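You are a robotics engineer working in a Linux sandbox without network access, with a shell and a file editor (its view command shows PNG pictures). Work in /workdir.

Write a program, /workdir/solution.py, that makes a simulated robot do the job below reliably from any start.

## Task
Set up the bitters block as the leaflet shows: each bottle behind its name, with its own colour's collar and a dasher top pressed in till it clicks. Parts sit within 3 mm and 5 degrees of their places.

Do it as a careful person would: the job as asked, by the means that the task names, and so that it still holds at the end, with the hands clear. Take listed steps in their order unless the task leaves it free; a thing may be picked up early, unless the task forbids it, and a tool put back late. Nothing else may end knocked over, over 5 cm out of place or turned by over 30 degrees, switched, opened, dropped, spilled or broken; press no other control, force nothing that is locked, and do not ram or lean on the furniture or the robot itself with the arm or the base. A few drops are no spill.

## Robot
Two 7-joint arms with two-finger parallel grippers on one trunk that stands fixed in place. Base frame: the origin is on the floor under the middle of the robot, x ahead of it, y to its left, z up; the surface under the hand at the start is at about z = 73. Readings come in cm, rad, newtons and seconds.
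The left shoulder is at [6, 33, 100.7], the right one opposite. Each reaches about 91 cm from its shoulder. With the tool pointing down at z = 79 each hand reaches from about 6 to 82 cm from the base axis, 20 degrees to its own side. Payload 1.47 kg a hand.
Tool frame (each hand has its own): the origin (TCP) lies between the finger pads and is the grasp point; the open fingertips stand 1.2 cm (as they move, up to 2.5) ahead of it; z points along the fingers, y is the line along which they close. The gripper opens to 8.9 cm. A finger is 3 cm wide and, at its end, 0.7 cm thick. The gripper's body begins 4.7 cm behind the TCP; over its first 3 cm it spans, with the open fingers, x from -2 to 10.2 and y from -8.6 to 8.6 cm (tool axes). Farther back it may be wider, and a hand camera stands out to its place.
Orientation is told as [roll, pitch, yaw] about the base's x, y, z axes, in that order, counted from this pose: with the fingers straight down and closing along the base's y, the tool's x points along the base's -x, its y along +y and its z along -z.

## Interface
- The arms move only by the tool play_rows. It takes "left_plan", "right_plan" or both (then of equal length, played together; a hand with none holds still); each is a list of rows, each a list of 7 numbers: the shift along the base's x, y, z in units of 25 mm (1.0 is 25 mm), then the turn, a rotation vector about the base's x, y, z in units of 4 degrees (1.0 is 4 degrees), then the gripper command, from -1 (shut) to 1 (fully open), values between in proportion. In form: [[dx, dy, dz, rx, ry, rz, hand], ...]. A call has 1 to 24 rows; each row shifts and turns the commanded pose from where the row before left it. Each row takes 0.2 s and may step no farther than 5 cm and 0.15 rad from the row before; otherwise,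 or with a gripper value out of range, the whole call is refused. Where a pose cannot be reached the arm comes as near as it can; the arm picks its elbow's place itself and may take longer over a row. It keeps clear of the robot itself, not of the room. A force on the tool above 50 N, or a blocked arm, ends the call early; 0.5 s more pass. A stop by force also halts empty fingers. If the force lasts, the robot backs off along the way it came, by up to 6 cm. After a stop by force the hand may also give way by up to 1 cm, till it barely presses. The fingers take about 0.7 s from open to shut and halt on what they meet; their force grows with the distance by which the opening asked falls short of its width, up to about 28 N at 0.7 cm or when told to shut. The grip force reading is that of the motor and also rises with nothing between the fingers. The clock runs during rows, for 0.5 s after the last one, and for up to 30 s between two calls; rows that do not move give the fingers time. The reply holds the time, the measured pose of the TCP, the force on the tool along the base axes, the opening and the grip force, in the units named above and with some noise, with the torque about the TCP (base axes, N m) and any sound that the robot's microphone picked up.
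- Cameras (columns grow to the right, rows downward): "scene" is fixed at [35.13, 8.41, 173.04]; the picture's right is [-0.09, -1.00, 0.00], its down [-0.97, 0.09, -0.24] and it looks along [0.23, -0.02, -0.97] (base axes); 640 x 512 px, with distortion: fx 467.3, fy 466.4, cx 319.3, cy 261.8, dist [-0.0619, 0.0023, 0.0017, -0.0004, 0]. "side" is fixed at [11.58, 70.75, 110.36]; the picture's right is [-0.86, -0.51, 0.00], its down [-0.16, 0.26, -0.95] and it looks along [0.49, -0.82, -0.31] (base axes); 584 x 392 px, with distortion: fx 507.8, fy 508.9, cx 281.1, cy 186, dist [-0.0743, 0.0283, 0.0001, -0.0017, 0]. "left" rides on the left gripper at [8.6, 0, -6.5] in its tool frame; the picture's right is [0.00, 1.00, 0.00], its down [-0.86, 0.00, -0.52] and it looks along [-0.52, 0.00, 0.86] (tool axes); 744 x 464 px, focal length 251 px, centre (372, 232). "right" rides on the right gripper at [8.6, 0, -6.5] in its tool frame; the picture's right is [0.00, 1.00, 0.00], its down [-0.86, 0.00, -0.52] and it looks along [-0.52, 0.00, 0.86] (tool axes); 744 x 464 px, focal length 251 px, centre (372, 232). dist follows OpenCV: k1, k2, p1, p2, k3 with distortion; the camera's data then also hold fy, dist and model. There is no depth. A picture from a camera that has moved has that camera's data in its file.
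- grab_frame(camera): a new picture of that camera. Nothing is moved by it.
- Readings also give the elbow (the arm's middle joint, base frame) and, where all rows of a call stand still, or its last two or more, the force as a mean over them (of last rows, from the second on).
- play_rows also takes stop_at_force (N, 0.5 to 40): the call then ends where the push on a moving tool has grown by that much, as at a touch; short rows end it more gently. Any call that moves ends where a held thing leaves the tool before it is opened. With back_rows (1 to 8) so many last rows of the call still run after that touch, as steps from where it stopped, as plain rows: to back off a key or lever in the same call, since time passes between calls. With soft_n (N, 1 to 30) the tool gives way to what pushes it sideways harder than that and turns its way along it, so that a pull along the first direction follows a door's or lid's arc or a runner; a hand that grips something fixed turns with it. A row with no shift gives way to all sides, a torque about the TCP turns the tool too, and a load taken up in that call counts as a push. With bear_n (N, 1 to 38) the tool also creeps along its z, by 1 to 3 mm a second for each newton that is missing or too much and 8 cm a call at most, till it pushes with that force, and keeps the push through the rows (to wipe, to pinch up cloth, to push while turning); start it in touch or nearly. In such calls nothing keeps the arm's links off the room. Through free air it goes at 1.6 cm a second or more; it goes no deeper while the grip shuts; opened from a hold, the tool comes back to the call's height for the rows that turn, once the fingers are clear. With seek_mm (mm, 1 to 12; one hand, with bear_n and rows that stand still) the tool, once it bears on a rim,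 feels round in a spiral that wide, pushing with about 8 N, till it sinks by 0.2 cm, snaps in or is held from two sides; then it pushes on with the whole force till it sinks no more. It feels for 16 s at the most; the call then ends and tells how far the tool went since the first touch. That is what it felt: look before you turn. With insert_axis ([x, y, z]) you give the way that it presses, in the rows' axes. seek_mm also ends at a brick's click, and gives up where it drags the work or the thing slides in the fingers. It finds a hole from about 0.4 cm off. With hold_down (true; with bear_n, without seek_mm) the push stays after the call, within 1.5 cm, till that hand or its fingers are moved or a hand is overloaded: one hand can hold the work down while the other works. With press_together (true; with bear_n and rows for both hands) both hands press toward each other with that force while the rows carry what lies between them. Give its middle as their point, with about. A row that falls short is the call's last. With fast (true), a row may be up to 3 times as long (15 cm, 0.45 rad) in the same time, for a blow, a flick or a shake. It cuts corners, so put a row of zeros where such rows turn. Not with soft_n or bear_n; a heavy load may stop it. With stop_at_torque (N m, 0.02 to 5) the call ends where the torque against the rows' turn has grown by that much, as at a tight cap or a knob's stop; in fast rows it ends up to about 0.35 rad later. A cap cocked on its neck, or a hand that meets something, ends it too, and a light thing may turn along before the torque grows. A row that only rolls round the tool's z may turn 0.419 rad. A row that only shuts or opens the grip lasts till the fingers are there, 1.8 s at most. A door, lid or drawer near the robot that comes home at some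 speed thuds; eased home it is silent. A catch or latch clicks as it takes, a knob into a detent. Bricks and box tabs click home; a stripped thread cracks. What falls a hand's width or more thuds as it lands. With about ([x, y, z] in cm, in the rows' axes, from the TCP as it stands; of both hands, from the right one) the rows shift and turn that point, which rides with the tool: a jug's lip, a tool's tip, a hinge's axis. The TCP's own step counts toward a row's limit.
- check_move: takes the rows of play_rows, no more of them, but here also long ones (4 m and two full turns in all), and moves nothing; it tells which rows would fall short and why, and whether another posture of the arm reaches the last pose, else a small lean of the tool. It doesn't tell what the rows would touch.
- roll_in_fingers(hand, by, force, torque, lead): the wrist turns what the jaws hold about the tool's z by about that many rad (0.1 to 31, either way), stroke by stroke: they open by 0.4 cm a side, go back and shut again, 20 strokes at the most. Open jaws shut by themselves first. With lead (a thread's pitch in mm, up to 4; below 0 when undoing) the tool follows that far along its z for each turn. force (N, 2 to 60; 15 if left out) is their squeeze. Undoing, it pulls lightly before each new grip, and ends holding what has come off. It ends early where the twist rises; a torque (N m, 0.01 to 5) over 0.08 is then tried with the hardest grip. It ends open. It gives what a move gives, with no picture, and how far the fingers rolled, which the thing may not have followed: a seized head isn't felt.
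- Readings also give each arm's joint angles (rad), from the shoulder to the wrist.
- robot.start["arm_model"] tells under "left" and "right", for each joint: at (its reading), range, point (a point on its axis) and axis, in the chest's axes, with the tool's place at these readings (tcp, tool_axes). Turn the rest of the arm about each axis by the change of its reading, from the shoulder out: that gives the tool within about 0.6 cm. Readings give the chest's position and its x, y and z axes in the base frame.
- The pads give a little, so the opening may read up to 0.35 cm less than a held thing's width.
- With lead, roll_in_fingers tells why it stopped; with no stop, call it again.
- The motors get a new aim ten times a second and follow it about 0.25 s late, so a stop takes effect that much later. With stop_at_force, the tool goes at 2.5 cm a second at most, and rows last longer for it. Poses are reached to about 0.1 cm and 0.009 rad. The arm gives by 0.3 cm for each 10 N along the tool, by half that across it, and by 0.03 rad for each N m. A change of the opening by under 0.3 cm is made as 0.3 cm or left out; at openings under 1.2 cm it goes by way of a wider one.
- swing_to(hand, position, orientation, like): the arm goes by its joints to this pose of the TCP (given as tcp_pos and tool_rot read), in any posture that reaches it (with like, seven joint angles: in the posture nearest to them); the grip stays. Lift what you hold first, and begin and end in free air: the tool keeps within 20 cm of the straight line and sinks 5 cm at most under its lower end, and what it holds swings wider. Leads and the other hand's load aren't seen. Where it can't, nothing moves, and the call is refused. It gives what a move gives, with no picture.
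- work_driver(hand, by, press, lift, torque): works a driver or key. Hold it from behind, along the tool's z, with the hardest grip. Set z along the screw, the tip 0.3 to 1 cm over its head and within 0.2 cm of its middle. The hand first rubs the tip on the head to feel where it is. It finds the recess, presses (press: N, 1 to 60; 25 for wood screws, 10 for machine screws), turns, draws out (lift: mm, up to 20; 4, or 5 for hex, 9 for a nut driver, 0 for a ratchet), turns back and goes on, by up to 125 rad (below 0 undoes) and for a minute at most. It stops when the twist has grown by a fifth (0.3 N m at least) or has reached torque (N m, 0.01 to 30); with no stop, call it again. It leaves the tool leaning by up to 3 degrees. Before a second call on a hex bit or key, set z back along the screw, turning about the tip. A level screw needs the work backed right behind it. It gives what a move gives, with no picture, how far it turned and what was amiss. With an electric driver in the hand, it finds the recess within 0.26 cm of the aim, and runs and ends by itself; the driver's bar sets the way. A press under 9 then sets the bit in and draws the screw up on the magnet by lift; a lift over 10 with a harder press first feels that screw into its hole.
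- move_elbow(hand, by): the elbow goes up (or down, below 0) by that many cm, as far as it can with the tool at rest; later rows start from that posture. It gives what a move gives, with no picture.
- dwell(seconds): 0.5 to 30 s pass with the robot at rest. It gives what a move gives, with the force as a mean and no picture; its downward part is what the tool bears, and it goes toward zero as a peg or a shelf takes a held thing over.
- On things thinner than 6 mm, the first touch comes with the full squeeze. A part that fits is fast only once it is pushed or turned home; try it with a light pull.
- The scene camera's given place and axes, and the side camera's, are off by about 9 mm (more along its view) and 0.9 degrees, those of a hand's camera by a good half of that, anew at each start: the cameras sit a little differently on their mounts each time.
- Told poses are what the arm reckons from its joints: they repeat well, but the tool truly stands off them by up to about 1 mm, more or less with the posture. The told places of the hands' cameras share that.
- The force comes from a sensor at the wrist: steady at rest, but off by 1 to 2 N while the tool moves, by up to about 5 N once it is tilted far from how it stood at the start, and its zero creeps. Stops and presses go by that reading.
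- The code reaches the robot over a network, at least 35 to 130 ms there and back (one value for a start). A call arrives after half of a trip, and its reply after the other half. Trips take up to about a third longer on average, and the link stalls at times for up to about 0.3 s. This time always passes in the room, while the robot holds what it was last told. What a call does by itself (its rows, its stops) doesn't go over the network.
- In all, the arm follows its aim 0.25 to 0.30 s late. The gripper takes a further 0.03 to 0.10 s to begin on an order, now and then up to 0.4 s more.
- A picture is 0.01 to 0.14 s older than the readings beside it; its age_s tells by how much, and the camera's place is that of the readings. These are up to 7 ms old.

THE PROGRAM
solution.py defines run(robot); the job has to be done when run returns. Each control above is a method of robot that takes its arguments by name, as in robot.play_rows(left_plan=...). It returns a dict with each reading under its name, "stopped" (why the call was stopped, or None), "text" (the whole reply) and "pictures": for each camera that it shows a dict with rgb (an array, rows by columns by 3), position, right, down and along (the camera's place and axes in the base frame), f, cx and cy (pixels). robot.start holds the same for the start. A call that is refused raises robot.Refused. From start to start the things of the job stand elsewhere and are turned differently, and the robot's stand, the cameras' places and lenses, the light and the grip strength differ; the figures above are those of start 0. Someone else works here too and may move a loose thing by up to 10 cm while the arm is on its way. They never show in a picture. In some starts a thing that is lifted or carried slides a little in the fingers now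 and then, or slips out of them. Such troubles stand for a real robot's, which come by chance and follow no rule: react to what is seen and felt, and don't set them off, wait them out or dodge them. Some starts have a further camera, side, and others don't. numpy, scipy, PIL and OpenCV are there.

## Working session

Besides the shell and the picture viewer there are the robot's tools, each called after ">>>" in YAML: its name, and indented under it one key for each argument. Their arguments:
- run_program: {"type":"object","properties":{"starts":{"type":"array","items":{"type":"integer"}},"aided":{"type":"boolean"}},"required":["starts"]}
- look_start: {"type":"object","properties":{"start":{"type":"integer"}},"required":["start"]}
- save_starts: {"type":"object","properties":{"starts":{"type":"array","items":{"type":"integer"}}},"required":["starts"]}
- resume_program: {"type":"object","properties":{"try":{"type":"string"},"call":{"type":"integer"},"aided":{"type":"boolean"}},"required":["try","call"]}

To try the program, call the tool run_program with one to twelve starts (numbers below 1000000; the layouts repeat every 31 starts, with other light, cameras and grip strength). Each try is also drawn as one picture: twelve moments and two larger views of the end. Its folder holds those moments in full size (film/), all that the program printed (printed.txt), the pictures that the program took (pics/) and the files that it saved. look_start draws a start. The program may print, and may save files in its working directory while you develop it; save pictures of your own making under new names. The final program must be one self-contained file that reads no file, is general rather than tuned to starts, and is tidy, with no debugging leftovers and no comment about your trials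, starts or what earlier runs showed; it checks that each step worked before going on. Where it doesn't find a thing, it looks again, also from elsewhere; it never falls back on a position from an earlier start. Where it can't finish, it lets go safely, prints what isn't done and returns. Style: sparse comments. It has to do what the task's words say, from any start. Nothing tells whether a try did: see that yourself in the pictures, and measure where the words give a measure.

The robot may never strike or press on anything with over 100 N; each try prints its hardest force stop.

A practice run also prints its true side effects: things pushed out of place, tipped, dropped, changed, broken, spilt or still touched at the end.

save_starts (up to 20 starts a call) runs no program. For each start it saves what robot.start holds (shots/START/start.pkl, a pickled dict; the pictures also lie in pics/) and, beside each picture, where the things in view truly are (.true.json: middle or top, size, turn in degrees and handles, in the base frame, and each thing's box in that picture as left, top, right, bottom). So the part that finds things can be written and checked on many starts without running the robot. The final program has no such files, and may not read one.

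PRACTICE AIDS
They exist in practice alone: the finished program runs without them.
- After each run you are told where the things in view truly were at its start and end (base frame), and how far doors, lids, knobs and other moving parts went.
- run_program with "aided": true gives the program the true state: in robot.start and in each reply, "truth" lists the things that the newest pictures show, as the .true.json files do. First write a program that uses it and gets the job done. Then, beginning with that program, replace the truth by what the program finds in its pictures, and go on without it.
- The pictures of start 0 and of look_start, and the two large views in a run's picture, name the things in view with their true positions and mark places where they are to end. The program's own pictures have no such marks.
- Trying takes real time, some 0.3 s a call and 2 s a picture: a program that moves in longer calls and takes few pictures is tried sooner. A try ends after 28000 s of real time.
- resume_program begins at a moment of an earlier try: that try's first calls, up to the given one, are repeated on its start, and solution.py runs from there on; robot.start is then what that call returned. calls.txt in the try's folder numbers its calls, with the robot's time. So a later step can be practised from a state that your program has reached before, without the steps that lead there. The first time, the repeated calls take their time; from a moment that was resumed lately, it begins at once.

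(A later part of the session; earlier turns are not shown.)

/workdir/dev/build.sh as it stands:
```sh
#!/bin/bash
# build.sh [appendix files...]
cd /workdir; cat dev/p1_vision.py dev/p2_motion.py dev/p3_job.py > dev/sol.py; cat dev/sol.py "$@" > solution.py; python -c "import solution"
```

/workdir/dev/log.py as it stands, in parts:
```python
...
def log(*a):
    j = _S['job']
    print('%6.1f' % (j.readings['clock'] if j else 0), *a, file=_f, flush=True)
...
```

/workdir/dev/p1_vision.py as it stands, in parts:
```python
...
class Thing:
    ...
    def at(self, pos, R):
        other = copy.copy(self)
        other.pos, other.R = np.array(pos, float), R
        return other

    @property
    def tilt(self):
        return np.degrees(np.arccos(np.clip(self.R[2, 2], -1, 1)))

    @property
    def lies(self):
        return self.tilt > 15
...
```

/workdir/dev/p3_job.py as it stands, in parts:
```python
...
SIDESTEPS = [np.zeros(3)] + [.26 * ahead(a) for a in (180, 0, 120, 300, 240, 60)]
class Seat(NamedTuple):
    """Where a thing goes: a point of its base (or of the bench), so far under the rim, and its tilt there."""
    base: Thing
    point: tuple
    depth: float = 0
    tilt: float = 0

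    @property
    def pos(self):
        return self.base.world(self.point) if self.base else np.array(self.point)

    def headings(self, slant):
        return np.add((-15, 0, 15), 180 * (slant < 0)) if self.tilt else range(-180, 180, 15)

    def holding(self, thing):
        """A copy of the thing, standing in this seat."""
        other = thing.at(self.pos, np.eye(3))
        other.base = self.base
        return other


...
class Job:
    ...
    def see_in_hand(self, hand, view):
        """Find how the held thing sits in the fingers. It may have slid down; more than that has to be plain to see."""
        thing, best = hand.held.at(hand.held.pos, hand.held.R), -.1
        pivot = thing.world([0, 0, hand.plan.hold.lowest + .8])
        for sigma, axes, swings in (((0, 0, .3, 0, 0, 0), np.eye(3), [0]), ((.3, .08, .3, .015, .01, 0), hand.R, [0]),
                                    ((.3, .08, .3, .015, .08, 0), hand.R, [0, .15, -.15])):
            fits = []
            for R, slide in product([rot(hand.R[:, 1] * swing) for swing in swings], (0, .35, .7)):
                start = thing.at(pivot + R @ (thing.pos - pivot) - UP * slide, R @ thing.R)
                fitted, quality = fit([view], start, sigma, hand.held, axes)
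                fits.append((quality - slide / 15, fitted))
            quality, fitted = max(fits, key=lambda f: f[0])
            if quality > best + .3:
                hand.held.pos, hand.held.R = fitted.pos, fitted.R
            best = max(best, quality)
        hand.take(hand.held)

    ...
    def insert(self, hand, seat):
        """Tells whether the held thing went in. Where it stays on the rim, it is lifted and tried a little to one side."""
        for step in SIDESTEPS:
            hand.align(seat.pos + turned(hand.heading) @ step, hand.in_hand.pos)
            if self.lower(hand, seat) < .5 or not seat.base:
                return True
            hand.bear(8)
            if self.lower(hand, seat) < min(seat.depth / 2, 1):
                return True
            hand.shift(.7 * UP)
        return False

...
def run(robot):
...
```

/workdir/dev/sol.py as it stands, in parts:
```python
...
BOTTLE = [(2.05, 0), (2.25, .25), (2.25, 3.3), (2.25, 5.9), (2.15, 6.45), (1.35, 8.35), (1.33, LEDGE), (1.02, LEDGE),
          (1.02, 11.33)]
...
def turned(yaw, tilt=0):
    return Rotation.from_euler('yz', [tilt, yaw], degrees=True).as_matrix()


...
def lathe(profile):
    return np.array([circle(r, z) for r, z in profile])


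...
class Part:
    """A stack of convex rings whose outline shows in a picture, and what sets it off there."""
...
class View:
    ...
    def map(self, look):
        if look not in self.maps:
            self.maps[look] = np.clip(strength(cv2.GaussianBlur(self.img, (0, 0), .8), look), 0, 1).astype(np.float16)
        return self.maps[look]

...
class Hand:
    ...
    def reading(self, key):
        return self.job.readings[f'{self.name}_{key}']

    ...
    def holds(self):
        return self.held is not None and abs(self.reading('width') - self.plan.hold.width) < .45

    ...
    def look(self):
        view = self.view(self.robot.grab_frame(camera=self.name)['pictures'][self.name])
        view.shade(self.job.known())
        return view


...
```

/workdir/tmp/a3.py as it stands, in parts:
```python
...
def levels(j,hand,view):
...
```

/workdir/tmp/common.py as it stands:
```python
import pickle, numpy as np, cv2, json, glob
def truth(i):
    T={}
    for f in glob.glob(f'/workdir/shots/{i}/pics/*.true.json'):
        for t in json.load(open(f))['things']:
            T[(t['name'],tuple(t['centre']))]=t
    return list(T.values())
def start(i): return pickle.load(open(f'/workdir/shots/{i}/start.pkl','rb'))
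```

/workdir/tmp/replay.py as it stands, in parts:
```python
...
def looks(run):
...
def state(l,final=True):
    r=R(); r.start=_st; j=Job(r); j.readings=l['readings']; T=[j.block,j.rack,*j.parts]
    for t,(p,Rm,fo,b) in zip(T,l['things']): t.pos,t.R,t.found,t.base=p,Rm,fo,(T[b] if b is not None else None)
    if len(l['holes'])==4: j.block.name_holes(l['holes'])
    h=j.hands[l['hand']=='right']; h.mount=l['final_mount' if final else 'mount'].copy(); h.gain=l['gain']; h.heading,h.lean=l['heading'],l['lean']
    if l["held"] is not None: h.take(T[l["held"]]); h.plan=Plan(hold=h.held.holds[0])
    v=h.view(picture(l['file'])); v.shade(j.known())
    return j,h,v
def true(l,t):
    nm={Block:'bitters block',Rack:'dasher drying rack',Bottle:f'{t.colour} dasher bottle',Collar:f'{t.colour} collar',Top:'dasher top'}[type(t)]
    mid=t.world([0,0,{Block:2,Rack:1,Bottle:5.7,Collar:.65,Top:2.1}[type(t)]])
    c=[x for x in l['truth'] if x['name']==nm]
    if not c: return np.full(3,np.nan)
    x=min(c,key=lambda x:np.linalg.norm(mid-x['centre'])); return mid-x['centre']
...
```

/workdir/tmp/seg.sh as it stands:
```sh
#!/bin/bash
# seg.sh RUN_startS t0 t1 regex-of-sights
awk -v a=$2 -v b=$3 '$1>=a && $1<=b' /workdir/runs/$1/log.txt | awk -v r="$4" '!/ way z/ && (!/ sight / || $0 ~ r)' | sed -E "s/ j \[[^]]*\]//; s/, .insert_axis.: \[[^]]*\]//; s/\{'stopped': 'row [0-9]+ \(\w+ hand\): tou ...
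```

```bash
cd /workdir && cat > tmp/a5.py <<'E'
import sys,os,re; sys.path.insert(0,'/workdir/tmp')
from replay import *
from multiprocessing import Pool
from a3 import levels
def one(run):
    out=[]; T=open(run+'/log.txt').read()
    for l in looks(os.path.basename(run)):
        if l['held'] is None: continue
        j,h,v=state(l); t=h.held
        if t.lies or abs(h.reading('width')-t.holds[0].width)>.4: continue
        seg=T.split('look k=%d\n'%l['k'])[1].split('look k=')[0]
        lw=re.findall(r'lowered (-?[\d.]+) \[([^\]]*)\]',seg)
        if isinstance(t,Bottle): t.whole=[Part(lathe(BOTTLE),'any')]
        r=levels(j,h,v); H=turned(h.heading)
        out.append((run[5:],l['k'],type(t).__name__,t.colour,[float(x[0]) for x in lw],[(f.pos-t.pos)@H for _,f in r],[q for q,_ in r],r[2][1].tilt,true(l,t)@H))
    return out
if __name__=='__main__':
    runs=[r for p in sys.argv[1:] for r in sorted(glob.glob(f'runs/{p}*'))]
    with Pool(2) as p: R=[x for o in p.map(one,runs) for x in o]
    pickle.dump(R,open('tmp/a5.pkl','wb'))
    for kind in ('Bottle','Collar','Top'):
        S=[r for r in R if r[2]==kind]; Q=np.array([r[6] for r in S])
        print(kind,len(S),'lvl1',np.percentile(Q[:,0],[0,2,10,50]),'gain2',np.percentile(Q[:,1]-Q[:,0],[50,90,98,100]),'gain3',np.percentile(Q[:,2]-Q[:,:2].max(1),[50,90,98,100]))
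        for r in S:
            q=r[6]
            if q[2]>max(q[:2])+.12 or (kind!='Bottle' and (q[1]>q[0]+.25 or r[4] and r[4][0]>.5)): print('  ',r[0],r[1],r[3],r[4][:3],np.array(q),'d',*r[5],'tilt %.0f'%r[7],'e0',r[8])
E
time python tmp/a5.py 015 016 018 019
```

```text
Bottle 196 lvl1 [0.3  0.5  0.65 0.85] gain2 [0.1  0.28 0.37 0.47] gain3 [0.   0.03 0.07 0.28]
   019_start100 17 orange [2.56, 2.55, 2.56] [0.41 0.72 1.  ] d [ 0.    0.   -0.41] [ 0.39  0.02 -0.08] [-2.03  0.04  0.25] tilt 13 e0 [nan nan nan]
Collar 199 lvl1 [0.22 0.39 0.56 0.82] gain2 [0.09 0.35 0.47 0.51] gain3 [0.01 0.09 0.15 0.41]
   015_start0 34 orange [] [0.63 0.99 0.99] d [0.   0.   0.01] [ 0.07 -0.09  0.13] [ 0.05 -0.09  0.1 ] tilt 1 e0 [ 0.04  0.05 -0.01]
   015_start12 43 green [] [0.75 0.78 0.92] d [0.   0.   0.09] [-0.05 -0.06 -0.01] [-0.1  -0.06 -0.04] tilt 3 e0 [ 0.04  0.03 -0.01]
   015_start13 32 red [] [0.6  0.97 0.97] d [ 0.    0.   -0.24] [ 0.16 -0.08  0.02] [ 0.13 -0.08 -0.  ] tilt 1 e0 [-0.15  0.    0.04]
   015_start13 36 orange [] [0.49 1.   1.  ] d [ 0.  0. -0.] [ 0.01 -0.12 -0.  ] [-0.01 -0.12 -0.01] tilt 1 e0 [ 0.05  0.03 -0.03]
   015_start13 44 blue [] [0.61 0.98 0.98] d [ 0.    0.   -0.35] [ 0.2  -0.03 -0.01] [ 0.2  -0.03 -0.  ] tilt 1 e0 [-0.11  0.03  0.06]
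   015_start14 36 green [] [0.79 0.81 0.95] d [0.   0.   0.09] [ 0.01 -0.03  0.12] [-0.05 -0.03  0.08] tilt 2 e0 [-0.09  0.04 -0.05]
   015_start15 40 blue [] [0.63 0.92 0.93] d [ 0.    0.   -0.16] [ 0.09 -0.09  0.04] [ 0.08 -0.09  0.03] tilt 1 e0 [ 0.02 -0.02 -0.07]
   015_start16 42 green [] [0.34 0.43 0.81] d [ 0.    0.   -0.41] [-0.05  0.05 -0.52] [ 0.25  0.06 -0.03] tilt 13 e0 [-0.19 -0.15 -0.12]
   015_start18 30 red [] [0.65 0.96 0.96] d [0.   0.   0.09] [-0.04 -0.09 -0.03] [-0.06 -0.09 -0.05] tilt 1 e0 [ 0.07 -0.02  0.01]
   015_start7 43 blue [] [0.56 0.93 0.94] d [ 0.    0.   -0.35] [ 0.13  0.06 -0.01] [ 0.12  0.06 -0.02] tilt 1 e0 [-0.2  -0.03 -0.06]
   016_start0 42 green [0.11] [0.68 0.94 0.94] d [0.   0.   0.09] [ 0.   -0.08  0.11] [-0.02 -0.08  0.09] tilt 1 e0 [ 0.11  0.08 -0.06]
   016_start16 40 green [-0.09] [0.35 0.44 0.85] d [ 0.    0.   -0.25] [-0.08  0.05 -0.47] [ 0.22  0.05 -0.01] tilt 13 e0 [-0.13 -0.07 -0.12]
   016_start18 47 blue [-0.05] [0.66 0.91 0.93] d [0. 0. 0.] [-0.03 -0.09 -0.05] [-0.07 -0.09 -0.08] tilt 3 e0 [0.01 0.02 0.04]
   016_start21 46 blue [-0.02] [0.76 0.78 0.91] d [0.   0.   0.01] [-0.06 -0.05 -0.08] [-0.09 -0.06 -0.09] tilt 3 e0 [-0.09 -0.04 -0.03]
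   016_start24 34 orange [2.72, -0.0] [0.93 0.96 0.99] d [ 0.    0.   -0.02] [ 0.04 -0.04  0.06] [ 0.03 -0.04  0.06] tilt 1 e0 [-0.11 -0.03 -0.03]
   016_start24 44 blue [0.04] [0.67 0.94 0.94] d [ 0.   0.  -0.1] [ 0.06 -0.08  0.02] [ 0.05 -0.08  0.01] tilt 1 e0 [-0.16 -0.01  0.06]
   016_start26 36 orange [2.81, 2.74, 2.71] [0.73 0.97 0.99] d [0.   0.   0.06] [-0.01  0.08  0.03] [-0.03  0.08  0.01] tilt 1 e0 [ 0.02  0.06 -0.03]
   016_start26 37 orange [-0.06] [0.59 0.66 0.99] d [0.  0.  0.2] [-0.15 -0.05 -0.02] [-0.21 -0.05 -0.  ] tilt 7 e0 [ 0.04  0.15 -0.04]
   016_start27 32 red [0.08] [0.53 0.99 0.99] d [ 0.    0.   -0.18] [ 0.1  -0.09  0.09] [ 0.1  -0.09  0.09] tilt 1 e0 [ 0.03  0.01 -0.02]
   016_start27 47 blue [0.07] [0.56 0.89 0.9 ] d [ 0.   0.  -0.1] [ 0.08 -0.09  0.07] [ 0.07 -0.09  0.05] tilt 1 e0 [ 0.01 -0.01  0.02]
   016_start28 30 red [0.01] [0.62 0.96 0.96] d [ 0.    0.   -0.19] [ 0.11 -0.08  0.03] [ 0.08 -0.08  0.01] tilt 2 e0 [-0.07  0.03 -0.03]
   018_start100 28 red [-0.13] [0.68 0.94 0.95] d [ 0.    0.   -0.09] [ 0.05 -0.07  0.01] [ 0.   -0.07 -0.03] tilt 3 e0 [nan nan nan]
   018_start100 32 orange [-0.04] [0.57 1.   1.  ] d [ 0.   0.  -0.1] [ 0.01 -0.1  -0.07] [-0.   -0.1  -0.07] tilt 1 e0 [nan nan nan]
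   018_start102 28 red [-0.02] [0.61 0.96 0.97] d [ 0.    0.   -0.01] [ 0.01 -0.1  -0.02] [-0.02 -0.1  -0.04] tilt 2 e0 [nan nan nan]
   018_start103 36 green [-0.08] [0.63 0.74 0.88] d [ 0.    0.   -0.09] [ 0.01 -0.08 -0.08] [-0.05 -0.09 -0.12] tilt 3 e0 [nan nan nan]
   018_start104 34 orange [2.67, 2.62, 1.97] [0.9  0.99 0.99] d [ 0.    0.   -0.12] [0.1  0.01 0.05] [0.09 0.01 0.04] tilt 1 e0 [nan nan nan]
   018_start104 35 orange [3.07, 3.08, 3.08] [0.22 0.5  0.55] d [ 0.    0.   -0.27] [-0.54  0.04 -1.12] [-0.56  0.04 -1.11] tilt 1 e0 [nan nan nan]
   018_start104 36 orange [3.52, 3.48, 2.22] [0.5  0.63 0.72] d [0.   0.   0.46] [-0.14 -0.04  0.23] [-0.16 -0.05  0.31] tilt 8 e0 [nan nan nan]
   018_start104 37 orange [0.78] [0.41 0.62 0.74] d [0.   0.   0.08] [-0.13 -0.08 -0.15] [-0.15 -0.09 -0.1 ] tilt 6 e0 [nan nan nan]
   018_start104 47 green [2.68, -0.08] [0.89 0.89 0.9 ] d [ 0.    0.   -0.11] [ 0.01  0.01 -0.08] [ 0.02  0.01 -0.07] tilt 0 e0 [nan nan nan]
   018_start105 28 red [-0.01] [0.62 0.99 1.  ] d [0.   0.   0.05] [-0.04 -0.08 -0.01] [-0.07 -0.08 -0.04] tilt 2 e0 [nan nan nan]
   018_start105 36 green [2.75, 2.34, -0.08] [0.61 0.93 0.95] d [ 0.    0.   -0.21] [ 0.16 -0.02  0.02] [ 0.12 -0.02 -0.02] tilt 2 e0 [nan nan nan]
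   018_start106 36 green [0.02] [0.49 0.87 0.89] d [ 0.   0.  -0.1] [ 0.04 -0.12  0.02] [ 0.01 -0.12 -0.02] tilt 1 e0 [nan nan nan]
   018_start109 35 orange [0.04] [0.65 0.97 1.  ] d [ 0.    0.   -0.11] [ 0.09 -0.08  0.06] [ 0.05 -0.08  0.01] tilt 2 e0 [nan nan nan]
   018_start110 36 green [-0.04] [0.73 0.75 0.9 ] d [ 0.    0.   -0.06] [-0.01 -0.05 -0.08] [-0.1  -0.05 -0.15] tilt 5 e0 [nan nan nan]
   018_start110 40 blue [-0.02] [0.62 0.82 0.94] d [ 0.    0.   -0.06] [-0.06 -0.09 -0.16] [-0.12 -0.09 -0.2 ] tilt 4 e0 [nan nan nan]
   018_start111 31 red [0.02] [0.45 0.97 0.99] d [0.   0.   0.18] [-0.07 -0.14  0.01] [-0.08 -0.14 -0.  ] tilt 1 e0 [nan nan nan]
   018_start111 43 blue [0.02] [0.58 0.97 0.97] d [0.   0.   0.05] [-0.02 -0.11  0.01] [-0.05 -0.11 -0.02] tilt 2 e0 [nan nan nan]
   019_start100 43 orange [0.71, 0.72] [0.41 0.57 0.59] d [0.   0.   0.82] [ 0.2   0.03 -0.01] [ 0.2   0.03 -0.02] tilt 1 e0 [nan nan nan]
   019_start104 36 green [2.71, -0.03] [0.82 0.88 0.88] d [ 0.    0.   -0.04] [ 0.01  0.02 -0.01] [0.02 0.02 0.  ] tilt 1 e0 [nan nan nan]
   019_start107 36 orange [-0.0] [0.31 0.8  0.79] d [0.   0.   0.77] [0.21 0.02 0.06] [0.22 0.03 0.03] tilt 0 e0 [nan nan nan]
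   019_start109 28 red [-0.01] [0.55 0.97 0.98] d [0.   0.   0.03] [-0.02 -0.11 -0.01] [-0.07 -0.11 -0.05] tilt 2 e0 [nan nan nan]
   019_start109 32 orange [0.01] [0.53 0.99 1.  ] d [ 0.    0.   -0.19] [ 0.11 -0.09  0.02] [ 0.08 -0.09 -0.01] tilt 1 e0 [nan nan nan]
   019_start111 30 red [0.03] [0.56 0.97 0.97] d [0.   0.   0.17] [-0.04 -0.11  0.06] [-0.06 -0.11  0.04] tilt 1 e0 [nan nan nan]
   019_start111 42 blue [0.01] [0.53 0.97 0.96] d [ 0.    0.   -0.04] [ 0.03 -0.12  0.01] [ 0.   -0.12 -0.02] tilt 2 e0 [nan nan nan]
   019_start115 32 orange [0.08] [0.5  0.96 0.98] d [ 0.   0.  -0.3] [ 0.18 -0.13  0.08] [ 0.16 -0.12  0.06] tilt 1 e0 [nan nan nan]
   019_start115 36 green [-0.0] [0.39 0.89 0.92] d [0.  0.  0.2] [-0.12 -0.15 -0.01] [-0.17 -0.16 -0.05] tilt 2 e0 [nan nan nan]
   019_start115 40 blue [0.01] [0.48 0.92 0.92] d [ 0.    0.   -0.08] [ 0.04 -0.12 -0.  ] [ 0.01 -0.12 -0.04] tilt 2 e0 [nan nan nan]
   019_start116 28 red [-0.04] [0.71 0.97 0.97] d [ 0.    0.   -0.05] [0.06 0.07 0.06] [0.01 0.06 0.03] tilt 3 e0 [nan nan nan]
   019_start116 32 orange [-0.03] [0.59 0.98 0.99] d [ 0.    0.   -0.28] [ 0.11 -0.09  0.01] [ 0.12 -0.09  0.02] tilt 0 e0 [nan nan nan]
   019_start116 39 green [-0.1] [0.61 0.88 0.89] d [ 0.    0.   -0.08] [-0.01 -0.09 -0.08] [-0.02 -0.09 -0.09] tilt 1 e0 [nan nan nan]
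Top 279 lvl1 [0.36 0.46 0.55 0.72] gain2 [0.03 0.17 0.3  0.55] gain3 [0.01 0.07 0.14 0.23]
   015_start0 76 orange [] [0.52 0.84 0.84] d [ 0.    0.   -0.58] [-0.13 -0.09  0.28] [ 0.02 -0.09  0.3 ] tilt 3 e0 [ 0.06 -0.03 -0.19]
   015_start0 84 orange [] [0.5  0.82 0.86] d [ 0.    0.   -0.19] [0.08 0.12 0.07] [-0.11  0.12  0.12] tilt 5 e0 [-0.11 -0.11  0.12]
   015_start0 85 orange [] [0.36 0.91 0.91] d [ 0.   0.  -0.2] [-0.19 -0.11 -0.1 ] [-0.35 -0.12 -0.07] tilt 4 e0 [ 0.07 -0.    0.16]
   015_start0 89 orange [] [0.53 0.84 0.85] d [0.   0.   0.28] [-0.14 -0.11  0.07] [-0.11 -0.11  0.07] tilt 1 e0 [0.1  0.04 0.04]
   015_start0 99 orange [] [0.7  0.64 0.86] d [0.   0.   0.04] [-0.06 -0.01 -0.11] [ 0.13  0.01 -0.04] tilt 5 e0 [-0.02  0.1   0.11]
   015_start0 106 orange [] [0.55 0.58 0.75] d [ 0.    0.   -0.18] [ 0.08 -0.    0.  ] [ 0.29  0.02 -0.07] tilt 7 e0 [-0.    0.1   0.03]
   015_start13 83 red [] [0.55 0.8  0.87] d [0.   0.   0.27] [-0.08 -0.1   0.06] [ 0.31 -0.07  0.41] tilt 6 e0 [ 0.1   0.01 -0.17]
   015_start13 112 red [] [0.48 0.77 0.8 ] d [ 0.    0.   -0.14] [ 0.04 -0.11 -0.02] [ 0.1  -0.11 -0.02] tilt 2 e0 [-0.05 -0.   -0.01]
   015_start13 199 orange [] [0.48 0.74 0.74] d [ 0.    0.   -0.89] [ 0.2  -0.03 -0.02] [ 0.12 -0.03 -0.05] tilt 2 e0 [-0.13 -0.05 -0.36]
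   015_start13 218 orange [] [0.47 0.73 0.74] d [0.   0.   0.01] [ 0.05 -0.02  0.27] [ 0.16 -0.02  0.33] tilt 3 e0 [ 0.01 -0.03 -0.23]
   015_start13 220 orange [] [0.58 0.86 0.88] d [ 0.    0.   -0.49] [ 0.11 -0.06  0.1 ] [ 0.25 -0.06  0.11] tilt 4 e0 [-0.05  0.02  0.11]
   015_start14 91 orange [] [0.47 0.66 0.79] d [ 0.    0.   -0.18] [-0.   -0.05 -0.14] [ 0.35 -0.07 -0.06] tilt 8 e0 [-0.05 -0.04 -0.21]
   015_start14 102 blue [] [0.66 0.69 0.83] d [ 0.    0.   -0.05] [0.05 0.03 0.01] [0.3  0.02 0.06] tilt 7 e0 [-0.17 -0.09 -0.1 ]
   015_start14 131 orange [] [0.54 0.57 0.72] d [ 0.    0.   -0.04] [-0.03 -0.03 -0.14] [-0.42  0.03 -0.27] tilt 6 e0 [ 0.03 -0.03  0.1 ]
   015_start14 170 orange [] [0.56 0.68 0.87] d [ 0.    0.   -0.14] [ 0.   -0.06 -0.12] [ 0.21 -0.07 -0.07] tilt 5 e0 [-0.16  0.   -0.16]
   016_start30 50 red [1.41, 1.43, 0.16] [0.76 0.77 0.78] d [0.   0.   0.03] [-0.07 -0.02 -0.12] [-0.06 -0.02 -0.12] tilt 0 e0 [-0.06  0.06  0.04]
   018_start100 46 red [1.13, 1.14, 1.13] [0.71 0.76 0.8 ] d [ 0.    0.   -0.06] [ 0.16 -0.01  0.14] [ 0.35 -0.01  0.19] tilt 4 e0 [nan nan nan]
   018_start100 47 red [1.25, 1.28, 1.27] [0.57 0.74 0.82] d [0.   0.   0.12] [ 0.15 -0.06  0.3 ] [ 0.16 -0.06  0.2 ] tilt 3 e0 [nan nan nan]
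   018_start100 48 red [0.89, 0.88, -0.46] [0.46 0.73 0.78] d [ 0.    0.   -0.33] [ 0.11 -0.1   0.14] [ 0.24 -0.1   0.09] tilt 5 e0 [nan nan nan]
   018_start100 54 red [1.33, 1.33, 1.32] [0.53 0.69 0.72] d [ 0.    0.   -0.09] [ 0.01  0.07 -0.07] [ 0.05  0.07 -0.05] tilt 2 e0 [nan nan nan]
   018_start101 52 orange [0.58] [0.44 0.57 0.8 ] d [0.   0.   0.11] [0.36 0.   0.58] [0.77 0.02 0.76] tilt 12 e0 [nan nan nan]
   018_start101 58 orange [1.1, 1.06, 1.02] [0.53 0.68 0.71] d [ 0.    0.   -0.11] [ 0.02 -0.04  0.07] [-0.33 -0.04  0.01] tilt 8 e0 [nan nan nan]
   018_start101 59 orange [1.61, 1.58, 0.76] [0.61 0.65 0.74] d [0.   0.   0.48] [-0.06  0.05  0.03] [0.46 0.05 0.07] tilt 12 e0 [nan nan nan]
   018_start101 60 orange [0.69] [0.46 0.69 0.69] d [ 0.    0.   -0.28] [-0.12  0.02 -0.58] [ 0.12  0.02 -0.63] tilt 6 e0 [nan nan nan]
   018_start104 61 orange [1.53, 1.41, 0.72] [0.71 0.69 0.72] d [0.   0.   0.11] [-0.1  -0.04 -0.07] [-0.1  -0.05 -0.07] tilt 0 e0 [nan nan nan]
   018_start104 62 orange [1.34, 1.28, 0.64] [0.44 0.58 0.69] d [0.   0.   0.14] [ 0.46 -0.09  0.79] [-0.69 -0.06 -0.03] tilt 15 e0 [nan nan nan]
   018_start109 47 red [1.25, 1.26, 1.25] [0.72 0.75 0.73] d [ 0.    0.   -0.16] [ 0.1  -0.    0.02] [ 0.15 -0.    0.03] tilt 1 e0 [nan nan nan]
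   018_start109 48 red [1.23, 1.22, 1.21] [0.76 0.82 0.81] d [ 0.    0.   -0.01] [ 0.13 -0.03  0.24] [ 0.15 -0.03  0.26] tilt 1 e0 [nan nan nan]
   018_start109 49 red [1.27, 1.27, 1.23] [0.75 0.7  0.71] d [ 0.    0.   -0.03] [0.1  0.04 0.13] [0.11 0.04 0.09] tilt 1 e0 [nan nan nan]
   018_start109 50 red [1.12, -0.22] [0.57 0.65 0.76] d [ 0.    0.   -0.06] [0.08 0.06 0.13] [0.21 0.06 0.11] tilt 5 e0 [nan nan nan]
   018_start109 72 blue [1.4, 1.41, 0.16] [0.66 0.84 0.84] d [0.   0.   0.02] [ 0.02 -0.06  0.07] [ 0.11 -0.06  0.1 ] tilt 2 e0 [nan nan nan]
   018_start111 76 blue [1.46, 1.34, 0.55] [0.45 0.85 0.87] d [0.   0.   0.43] [ 0.03 -0.12  0.22] [-0.22 -0.12  0.21] tilt 6 e0 [nan nan nan]
   019_start109 44 red [1.34, 1.33, 0.07] [0.74 0.77 0.77] d [ 0.    0.   -0.09] [0.07 0.   0.03] [0.13 0.   0.05] tilt 2 e0 [nan nan nan]
   019_start109 50 orange [1.36, 1.36, 0.09] [0.78 0.74 0.76] d [ 0.    0.   -0.04] [0.05 0.01 0.05] [0.12 0.02 0.08] tilt 2 e0 [nan nan nan]
   019_start111 68 blue [0.24] [0.52 0.84 0.87] d [0.   0.   0.26] [-0.08 -0.13  0.24] [ 0.13 -0.13  0.25] tilt 5 e0 [nan nan nan]
   019_start112 44 red [0.51, 0.52] [0.85 0.78 0.8 ] d [0.   0.   0.37] [-0.13  0.01  0.11] [-0.12  0.01  0.1 ] tilt 1 e0 [nan nan nan]
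   019_start116 47 red [1.15, 1.14, -0.11] [0.67 0.71 0.68] d [ 0.    0.   -0.26] [ 0.1  -0.   -0.08] [ 0.17 -0.01 -0.1 ] tilt 2 e0 [nan nan nan]
real	1m5.823s
user	2m0.355s
sys	0m0.796s
```

```bash
cd /workdir && bash tmp/seg.sh 019_start100 440 520 "orange collar|orange bottle" | cut -c1-150
```

```text
 442.6 #272 swin l 0 [43. 1.79 90.77] F [ 0.6 -0.7 0.5] w 4.44 
 444.2 look k=41
 444.2 sight orange collar 0.64 [45.66 2.07 74.55] None q ([0.94], 1) 
 444.2 sight orange collar 0.65 [45.66 2.07 74.55] None q ([0.95], 1) 
 444.2 #274 play l 5 [42.91 2.02 79.66] F [ 0.5 -0.4 0.8] w 4.44 
 445.9 look k=42
 445.9 sight orange collar 0.54 [45.71 2.1 74.55] None q ([0.84], 1) 
 445.9 sight orange collar 0.54 [45.71 2.1 74.55] None q ([0.84], 1) 
 445.9 #276 play l 1 [42.97 1.94 79.69] F [ 0.5 -0.5 0.5] w 4.44 
 446.8 #277 play l 1 [42.96 2.06 79.66] F [ 0.3 -0.6 0.6] w 4.44 
 447.6 #278 play l 8 s4 [43.05 1.99 76.07] F [ 0.5 -0.5 0.8] w 4.44 
 449.8 #279 play l 1 [43.04 2. 76.09] F [ 0.4 -0.4 0.7] w 3.16 
 451.4 picked True [-1.54 -0. 2.67]
 451.4 #280 play l 24 [49.88 -2.01 80.42] F [ 0.3 -0.4 0.4] w 3.16 
 457.5 #281 play l 24 [57.82 -6.73 88.91] F [ 0.4 -0.8 0.5] w 3.16 
 462.9 #282 play l 6 [58.12 -6.83 91.74] F [ 0.5 -0.6 0.2] w 3.16 
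 464.7 look k=43
 464.7 in hand [-0.83 -0.01 2.26] axis [ 0.87 0.01 -0.5 ] q ([0.59, 0.57, 0.54, 0.52], 15) 
 464.7 sight orange bottle 0.28 [62.74 -1.68 74.4 ] block q ([0.53], 1) 
 464.7 #284 play l 5 [61.68 -2.77 88.66] F [ 0.6 -0.7 0.5] w 3.16 
 466.5 #285 play l 21 s5 [61.63 -2.8 85.55] F [ 0.3 -0.6 1.4] w 3.16 T
 470.8 lowered 0.71 [-0.01 -0.04 0.71] heading 45 lean 60
 470.8 #286 play l 8 {'bear_n': 8} [61.67 -2.8 85.53] F [-1.2 -0.6 7.8] w 3.16 
 472.9 #287 play l 7 s5 [61.69 -2.83 85.56] F [ 0.5 -0.9 1.3] w 3.16 T
 474.2 lowered 0.72 [ 0.05 -0.07 0.72] heading 45 lean 60
 474.2 inserted True
 474.2 #288 play l 1 [61.65 -2.78 85.51] F [ 0.5 -0.6 0.4] w 4.44 
 475.2 #289 play l 3 [61.63 -2.81 90.35] F [ 0.4 -0.5 0.7] w 4.44 
 476.4 look k=44
 476.4 sight orange bottle 0.25 [62.82 -1.65 74.4 ] block q ([0.5], 1) 
 476.4 sight orange collar 0.47 [62.9 -1.57 83. ] orange bottle q ([0.81], 1) 
 476.4 SEARCH orange collar
 476.4 #291 play l 24 [57.95 9.96 92.94] F [ 0.5 -0.5 0.8] w 8.87 
 482.1 #292 play l 1 [57.98 10.09 93. ] F [ 0.3 -0.4 0.4] w 8.87 
 482.9 look k=45
 482.9 #294 play l 14 [54.91 -8.8 93. ] F [ 0.4 -0.3 0.5] w 8.87 
 486.4 #295 swin l 0 [54.95 -8.77 93. ] F [ 0.3 -0.6 0.3] w 8.87 
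 487.9 look k=46
 487.9 sight orange collar 0.50 [62.83 -1.68 83. ] orange bottle q ([0.92], 1) 
 487.9 PLAN green collar to green bottle tilt 0: 0.7 left w 3.08 heading 30 slant 26
 487.9 #297 play l 7 [50.57 4.6 90.84] F [ 0.2 -0.4 0.5] w 4.52 
 491.3 look k=47
 491.3 #299 play l 5 [50.59 4.73 79.5 ] F [ 0.3 -0.4 0.4] w 4.52 
 493.1 look k=48
 493.1 #301 play l 7 s4 [50.66 4.66 76.14] F [ 0.3 -0.3 0.5] w 4.52 
 495.2 #302 play l 1 [50.64 4.71 76.12] F [ 0.2 -0.3 0.8] w 3.13 
 496.4 picked True [-1.29 -0. 2.84]
 496.4 #303 play l 24 [61.93 -7.33 92.21] F [ 0.3 -0.4 0.5] w 3.13 
 502.6 look k=49
 502.6 in hand [-1.23 -0. 2.72] axis [ 0.44 -0. -0.9 ] q ([0.91, 0.91, 0.91, 0.91], 15) 
 502.6 #305 play l 4 [65.65 -8.46 89.73] F [ 0.6 -0.3 0.5] w 3.13 
 504.3 #306 play l 1 [65.75 -8.34 89.75] F [ 0.5 -0.5 0.6] w 3.13 
 505.1 #307 play l 1 [65.64 -8.46 89.76] F [ 0.5 -0.4 0.4] w 3.13 
 505.9 #308 play l 1 [65.76 -8.45 89.75] F [ 0.2 -0.3 0.6] w 3.13 
 506.7 #309 play l 21 s5 [65.76 -8.43 86.1 ] F [ 0.3 -0.5 1.1] w 3.13 T
 511.5 lowered 0.12 [ 0.06 -0.02 0.12] heading -15 lean 26
 511.5 inserted True
 511.5 #310 play l 1 [65.76 -8.43 86.09] F [ 0.5 -0.6 0.4] w 4.49 
 512.5 #311 play l 3 [65.78 -8.45 90.37] F [ 0.3 -0.3 0.6] w 4.52 
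 513.7 look k=50
 513.7 PLAN blue collar to blue bottle tilt 0: 0.9 right w 3.08 heading 105 slant 20
 513.7 #313 play l 19 [ 47.94 42.08 101.94] F [ 0.3 -0.4 0.5] w 4.52 
 519.1 #314 play r 21 [45.49 9.55 90.78] F [ 0.2 -0.1 0.3] w 4.49 
```

```bash
cd /workdir && python - <<'E'
import re
p='dev/p1_vision.py'; s=open(p).read()
s=s.replace("""        other.pos, other.R = np.array(pos, float), R
        return other

    @property
    def tilt""","""        other.pos, other.R = np.array(pos, float), R
        return other

    def in_fingers(self):
        \"\"\"A copy, outlined as it shows while it is held.\"\"\"
        return copy.copy(self)

    @property
    def tilt""")
s=s.replace("""    @property
    def parts(self):
        return self.upper if self.base else self.whole


class Collar""","""    @property
    def parts(self):
        return self.upper if self.base else self.whole

    def in_fingers(self):
        other = super().in_fingers()
        other.whole = [Part(lathe(BOTTLE), 'any')]
        return other


class Collar""")
open(p,'w').write(s)
p='dev/p3_job.py'; s=open(p).read()
s=s.replace("thing, best = hand.held.at(hand.held.pos, hand.held.R), -.1","thing, best = hand.held.in_fingers(), -.05")
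s=s.replace("fits.append((quality - slide / 15, fitted))","fits.append((quality - slide / 15 - max(fitted.pos[2] - thing.pos[2] - .3, 0), fitted))")
s=s.replace("if quality > best + .3:","if quality > best + .25:")
s=s.replace('''        """Tells whether the held thing went in. Where it stays on the rim, it is lifted and tried a little to one side."""
        for step in SIDESTEPS:''','''        """Tells whether the held thing went in. Where it stays on the rim, it is lifted and tried a little to one side;
        but not a bottle, which swings in the fingers then and needs a new look."""
        for step in SIDESTEPS[:1 if hand.held in self.bottles else None]:''')
open(p,'w').write(s)
E
bash dev/build.sh dev/log.py; rm -f log.txt looks.pkl
for s in 107 113 111 116; do echo == $s; grep -n "TROUBLE\|SEARCH\|picked False" runs/019_start$s/log.txt; done
```

```text
== 107
257: 220.7 TROUBLE attempt the orange collar is not in the fingers
260: 223.5 SEARCH orange collar
== 113
509: 418.3 TROUBLE attempt the blue top is not in the fingers
512: 421.1 SEARCH blue top
== 111
77:  63.5 SEARCH blue top
== 116
274: 246.5  picked False  (11.3s)
281: 248.6  picked False  (3.0s)
```

```bash
cd /workdir && bash tmp/seg.sh 019_start116 234 262 "collar" | cut -c1-150 | head -50; bash tmp/seg.sh 019_start113 400 445 "blue top" | cut -c1-150 | head -40
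```

```text
 236.4 lowered -0.03 [ 0.06 0.01 -0.03] heading 30 lean 26
 236.4 inserted True
 236.4 #124 play r 1 [71.13 5.62 86.03] F [-0.1 -0.2 -0.2] w 4.44 
 237.4 #125 play r 3 [71.04 5.65 90.33] F [ 0. 0. -0.6] w 4.44 
 238.6 look k=33
 238.6 sight orange collar 0.45 [71.41 5.65 83. ] orange bottle q ([0.79], 1) 
 238.6 PLAN green collar to green bottle tilt 0: 0.3 right w 3.08 heading 90 slant 26
 238.6 #127 play r 13 [51.48 7.48 90.82] F [ 0.1 0. -0.2] w 4.44 
 243.0 look k=34
 243.0 sight green collar 0.66 [51.33 7.59 73. ] None q ([0.96], 1) 
 243.0 sight green collar 0.65 [51.34 7.59 73. ] None q ([0.95], 1) 
 243.0 sight blue collar 0.68 [55.57 25.87 73. ] None q ([0.98], 1) 
 243.0 #129 play r 5 [51.29 7.43 79.53] F [-0.1 -0.2 -0.6] w 4.44 
 244.7 look k=35
 244.7 sight green collar 0.37 [55.62 11.9 73. ] None q ([0.9, 0.0, 0.0, 0.0], 5) 
 244.7 sight green collar 0.60 [55.62 11.9 73. ] None q ([0.9], 1) 
 244.7 #131 play r 5 [51.26 7.43 90.33] F [-0.1 -0.2 -0.4] w 4.44 
 246.5 picked False 
 246.5 PLAN green collar to green bottle tilt 0: 0.2 right w 3.08 heading 90 slant 26
 246.5 #132 play r 3 [55.7 11.76 90.79] F [ 0. 0. -0.1] w 4.44 
 248.6 look k=36
 248.6 sight green collar 0.46 [56.69 13.04 73. ] None q ([0.99, 0.11, 0.08, 0.0], 5) 
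 248.6 sight green collar 0.69 [56.69 13.04 73. ] None q ([0.99], 1) 
 248.6 sight blue collar 0.65 [55.6 25.91 73. ] None q ([0.95], 1) 
 248.6 picked False 
 248.6 PLAN green collar to green bottle tilt 0: 0.2 right w 3.08 heading 0 slant 26
 248.6 #134 play r 18 [56.5 13.05 90.71] F [ 0.1 0. -0.6] w 4.44 
 253.8 #135 swin r 0 [56.54 13.04 90.84] F [ 0.2 -0.3 -0.1] w 4.44 
 255.6 look k=37
 255.6 sight green collar 0.65 [56.67 13.02 73. ] None q ([0.95], 1) 
 255.6 sight green collar 0.65 [56.67 13.02 73. ] None q ([0.95], 1) 
 255.6 sight blue collar 0.70 [55.62 25.84 73. ] None q ([1.0], 1) 
 255.6 #137 play r 5 [56.54 13.06 79.57] F [ 0.4 0. -0.3] w 4.44 
 257.3 look k=38
 257.3 sight green collar 0.51 [56.73 13. 73. ] None q ([0.81], 1) 
 257.3 sight green collar 0.51 [56.73 13. 73. ] None q ([0.81], 1) 
 257.3 sight blue collar 0.69 [55.64 25.76 73. ] None q ([0.99], 1) 
 257.3 #139 play r 1 [56.67 12.96 79.56] F [ 0.2 -0.2 -0.3] w 4.44 
 258.2 #140 play r 1 [56.5 13.01 79.55] F [ 0.1 -0.2 -0.3] w 4.44 
 259.0 #141 play r 1 [56.67 12.96 79.56] F [ 0.1 0. -0.3] w 4.44 
 259.8 #142 play r 7 s4 [56.6 13.02 76.12] F [ 0.3 -0.2 -0.3] w 4.44 
 261.8 #143 play r 1 [56.63 13.01 76.04] F [ 0.1 -0.2 -0.5] w 3.12 
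 400.5 #235 play l 8 {'bear_n': 27} [63.9 -7.96 89.85] F [-4.4 3.6 27.2] w 1.44 {'heard': 'snap'}
 402.8 #236 play l 4 [63.83 -7.91 89.86] F [-0.3 -0.2 3.9] w 1.41 
 404.2 #237 play l 1 [63.75 -7.97 89.83] F [-0.6 0.1 3.7] w 3.69 
 405.2 #238 play l 2 [63.73 -7.9 92.82] F [-0.2 0.4 0.3] w 3.69 
 406.2 pressed True
 406.2 PLAN blue top to blue bottle tilt 0: 0.3 left w 2.48 heading -90 slant 26
 406.2 #239 play l 10 [ 46.58 -26.26 93.64] F [0.2 0.1 0.2] w 3.69 
 409.9 look k=60
 409.9 sight blue top 0.34 [ 46.6 -26.35 73.6 ] rack q ([0.64], 1) 
 409.9 #241 play l 5 [ 46.63 -26.18 81.46] F [0. 0.1 0.4] w 3.69 
 411.6 look k=61
 411.6 sight blue top 0.25 [ 46.55 -26.37 73.6 ] rack q ([0.55], 1) 
 411.6 #243 play l 1 [ 46.6 -26.18 81.49] F [0. 0.2 0. ] w 3.69 
 412.5 #244 play l 7 s4 [ 46.57 -26.17 78.01] F [0. 0.2 0.1] w 3.69 
 414.6 #245 play l 1 [ 46.5 -26.2 78. ] F [0. 0.1 0.3] w 2.51 
 415.6 picked True [-1.78 0. 4.03]
 415.6 #246 play l 22 [ 47.8 -25.1 81.23] F [ 0.3 -0.1 0.1] w 0.0 {'stopped': 'row 6 (left hand): the held thing left the tool'}
 418.3 TROUBLE attempt the blue top is not in the fingers
 418.3 #247 play l 1 [ 47.79 -25.1 81.22] F [0.2 0. 0.2] w 3.69 
 419.5 #248 play l 5 [ 47.76 -25.1 93.19] F [ 0. -0.2 0.1] w 3.69 
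 421.1 SEARCH blue top
 421.1 #249 play l 23 [ 48.05 42. 101.99] F [-0.1 0. 0.5] w 3.69 
 426.3 #250 play r 10 [ 40.07 -16.57 93.6 ] F [-0.1 -0.2 0.1] w 8.89 
 428.9 look k=62
 428.9 #252 play r 13 [ 41.01 -35.61 93.59] F [-0.7 -0.3 -0.5] w 8.89 
 432.2 #253 swin r 0 [ 41.01 -35.56 93.59] F [-0.7 -0.3 -0.2] w 8.89 
 433.7 look k=63
 433.7 sight blue top 0.34 [ 46.67 -26.44 73.6 ] rack q ([0.72, 0.21, 0.15, 0.14], 7) 
 433.7 PLAN blue top to blue bottle tilt 0: 0.8 right w 2.48 heading 75 slant 20
 433.7 #255 play r 8 [ 46.69 -26.44 93.6 ] F [-0.3 -0.6 -1. ] w 3.72 
 437.0 look k=64
 437.0 sight blue top 0.34 [ 46.61 -26.47 73.6 ] rack q ([0.64], 1) 
 437.0 #257 play r 5 [ 46.57 -26.5 81.46] F [-0.3 -0.8 -0.5] w 3.72 
 438.7 look k=65
 438.7 sight blue top 0.28 [ 46.65 -26.42 73.6 ] rack q ([0.58], 1) 
 438.7 #259 play r 1 [ 46.6 -26.34 81.44] F [-0.5 -0.6 -0.8] w 3.72 
 439.6 #260 play r 1 [ 46.72 -26.46 81.46] F [-0.6 -0.6 -0.7] w 3.72 
 440.3 #261 play r 1 [ 46.67 -26.35 81.44] F [-0.8 -0.3 -0.6] w 3.72 
 441.1 #262 play r 7 s4 [ 46.67 -26.37 77.99] F [-0.3 -0.4 -0.5] w 3.72 
 443.1 #263 play r 1 [ 46.66 -26.36 77.97] F [-0.4 -0.3 -0.5] w 2.51 
```

```bash
cd /workdir && ls tmp/*.png | head -30; python - <<'E'
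import cv2,glob
a=cv2.imread('/workdir/start0/pics/000_scene.png'); print(a.shape)
cv2.imwrite('/workdir/tmp/m0.png',cv2.resize(a,None,fx=2,fy=2,interpolation=cv2.INTER_CUBIC))
E
```

```text
tmp/m0.png
tmp/m1.png
tmp/m2.png
tmp/m3.png
tmp/v.png
tmp/v2.png
tmp/v3.png
(512, 640, 3)
```

View /workdir/tmp/m0.png

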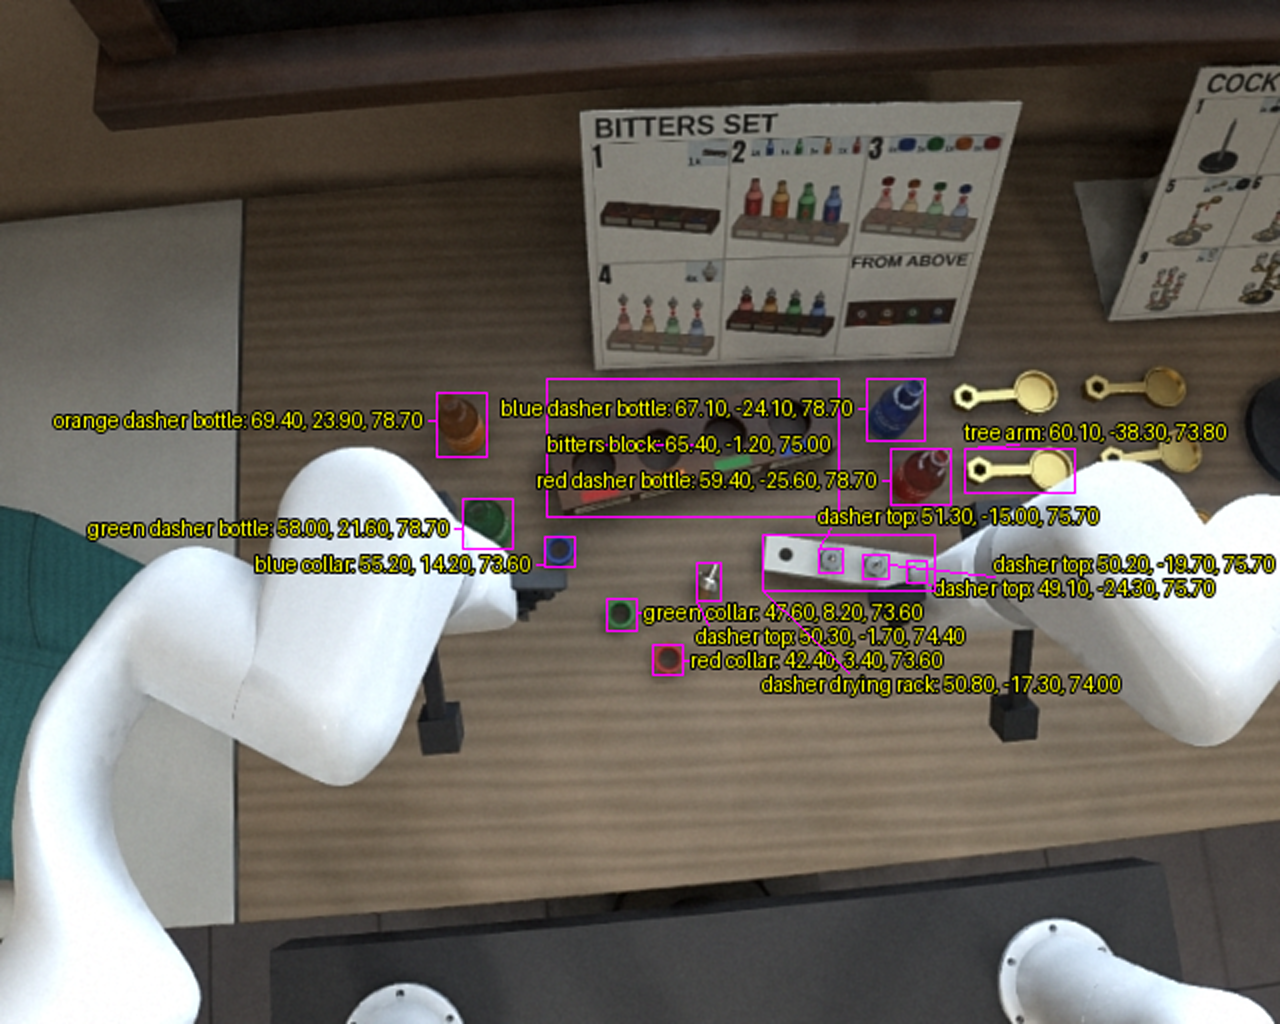

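```bash
cd /workdir && cat dev/drops.py dev/shifts.py; grep -h -B1 "TROUBLE attempt.*not in the fingers" runs/01[689]_*/log.txt | grep "#" | sed -E 's/ j \[[^]]*\]//' | cut -c1-200
```

```text
# ---- development: let go of things on purpose, to exercise the recovery
_rng = None
_dropped = set()
_low = Job.low_way
_KINDS = (Bottle, Collar, Top)
def _drop_way(s, hand, goal):
    global _rng
    if _rng is None: _rng = np.random.default_rng(int(abs(s.robot.start['left_tcp_pos'][0] * 1000) + s.robot.start['pictures']['left']['rgb'][::50, ::50].sum()))
    way = _low(s, hand, goal); t = hand.held
    if t not in _dropped and isinstance(t, _KINDS) and _rng.random() < .35:
        _dropped.add(t)
        k = 0 if _rng.random() < .5 else _rng.integers(1, len(way))
        hand.move(*way[:k + 1])
        v = (way[min(k + 2, len(way) - 1)].pos - way[k].pos) if k else UP * 0
        v = unit(v) * (1.2 if k else 0)
        hand.play([[*(v / 2.5), 0, 0, 0, (hand.plan.hold.width + .8) / 4.45 - 1]] * (2 if k else 1))
        log(f'DROP {t} k {k} from {t.pos}')
        hand.grip(0)
        raise Trouble('dropped on purpose')
    return way
Job.low_way = _drop_way


# ---- development: spoil what the program believes, as if someone had moved the thing
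_rng2 = np.random.default_rng(); _shifted = set()
def _shift(s, t):
    while t.base: t = t.base
    for _ in range(50):
        d = ahead(_rng2.uniform(0, 360)) * _rng2.uniform(2, 10)
        new = t.at(t.pos + d, turned(_rng2.uniform(-15, 15)) @ t.R)
        if t not in s.parts or min(o.distance(new.corners()).min() for o in s.obstacles(t)) > 1.5:
            log(f'SHIFT {t} - {d}'); return s.update(t, new)
_route, _carry = Job.route, Job.carry
def _r(s, t):
    if t not in _shifted and _rng2.random() < .4: _shift(s, t)
    _shifted.add(t); return _route(s, t)
def _c(s, h, seat):
    if seat.base and (h.held, 0) not in _shifted and _rng2.random() < .2: _shift(s, seat.base)
    _shifted.add((h.held, 0)); return _carry(s, h, seat)
Job.route, Job.carry = _r, _c
 488.8   #266 play r 24  [54.49  0.75 80.55] F [ 0.4  0.1 -0.1] w 0.0 {'stopped': 'row 9 (right hand): the held thing left the tool'}
 416.4   #261 play r 24  [48.62  0.69 80.98] F [-0.1  0.2  0.2] w 0.0 {'stopped': 'row 11 (right hand): the held thing left the tool'}
 217.8   #116 play l 24  [52.25 25.98 79.74] F [-0.1  0.   0.3] w 0.0 {'stopped': 'row 9 (left hand): the held thing left the tool'}
 415.6   #246 play l 22  [ 47.8  -25.1   81.23] F [ 0.3 -0.1  0.1] w 0.0 {'stopped': 'row 6 (left hand): the held thing left the tool'}
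```

```bash
cd /workdir && bash dev/build.sh dev/log.py dev/drops.py; rm -f log.txt looks.pkl
```

```text
(no output)
```

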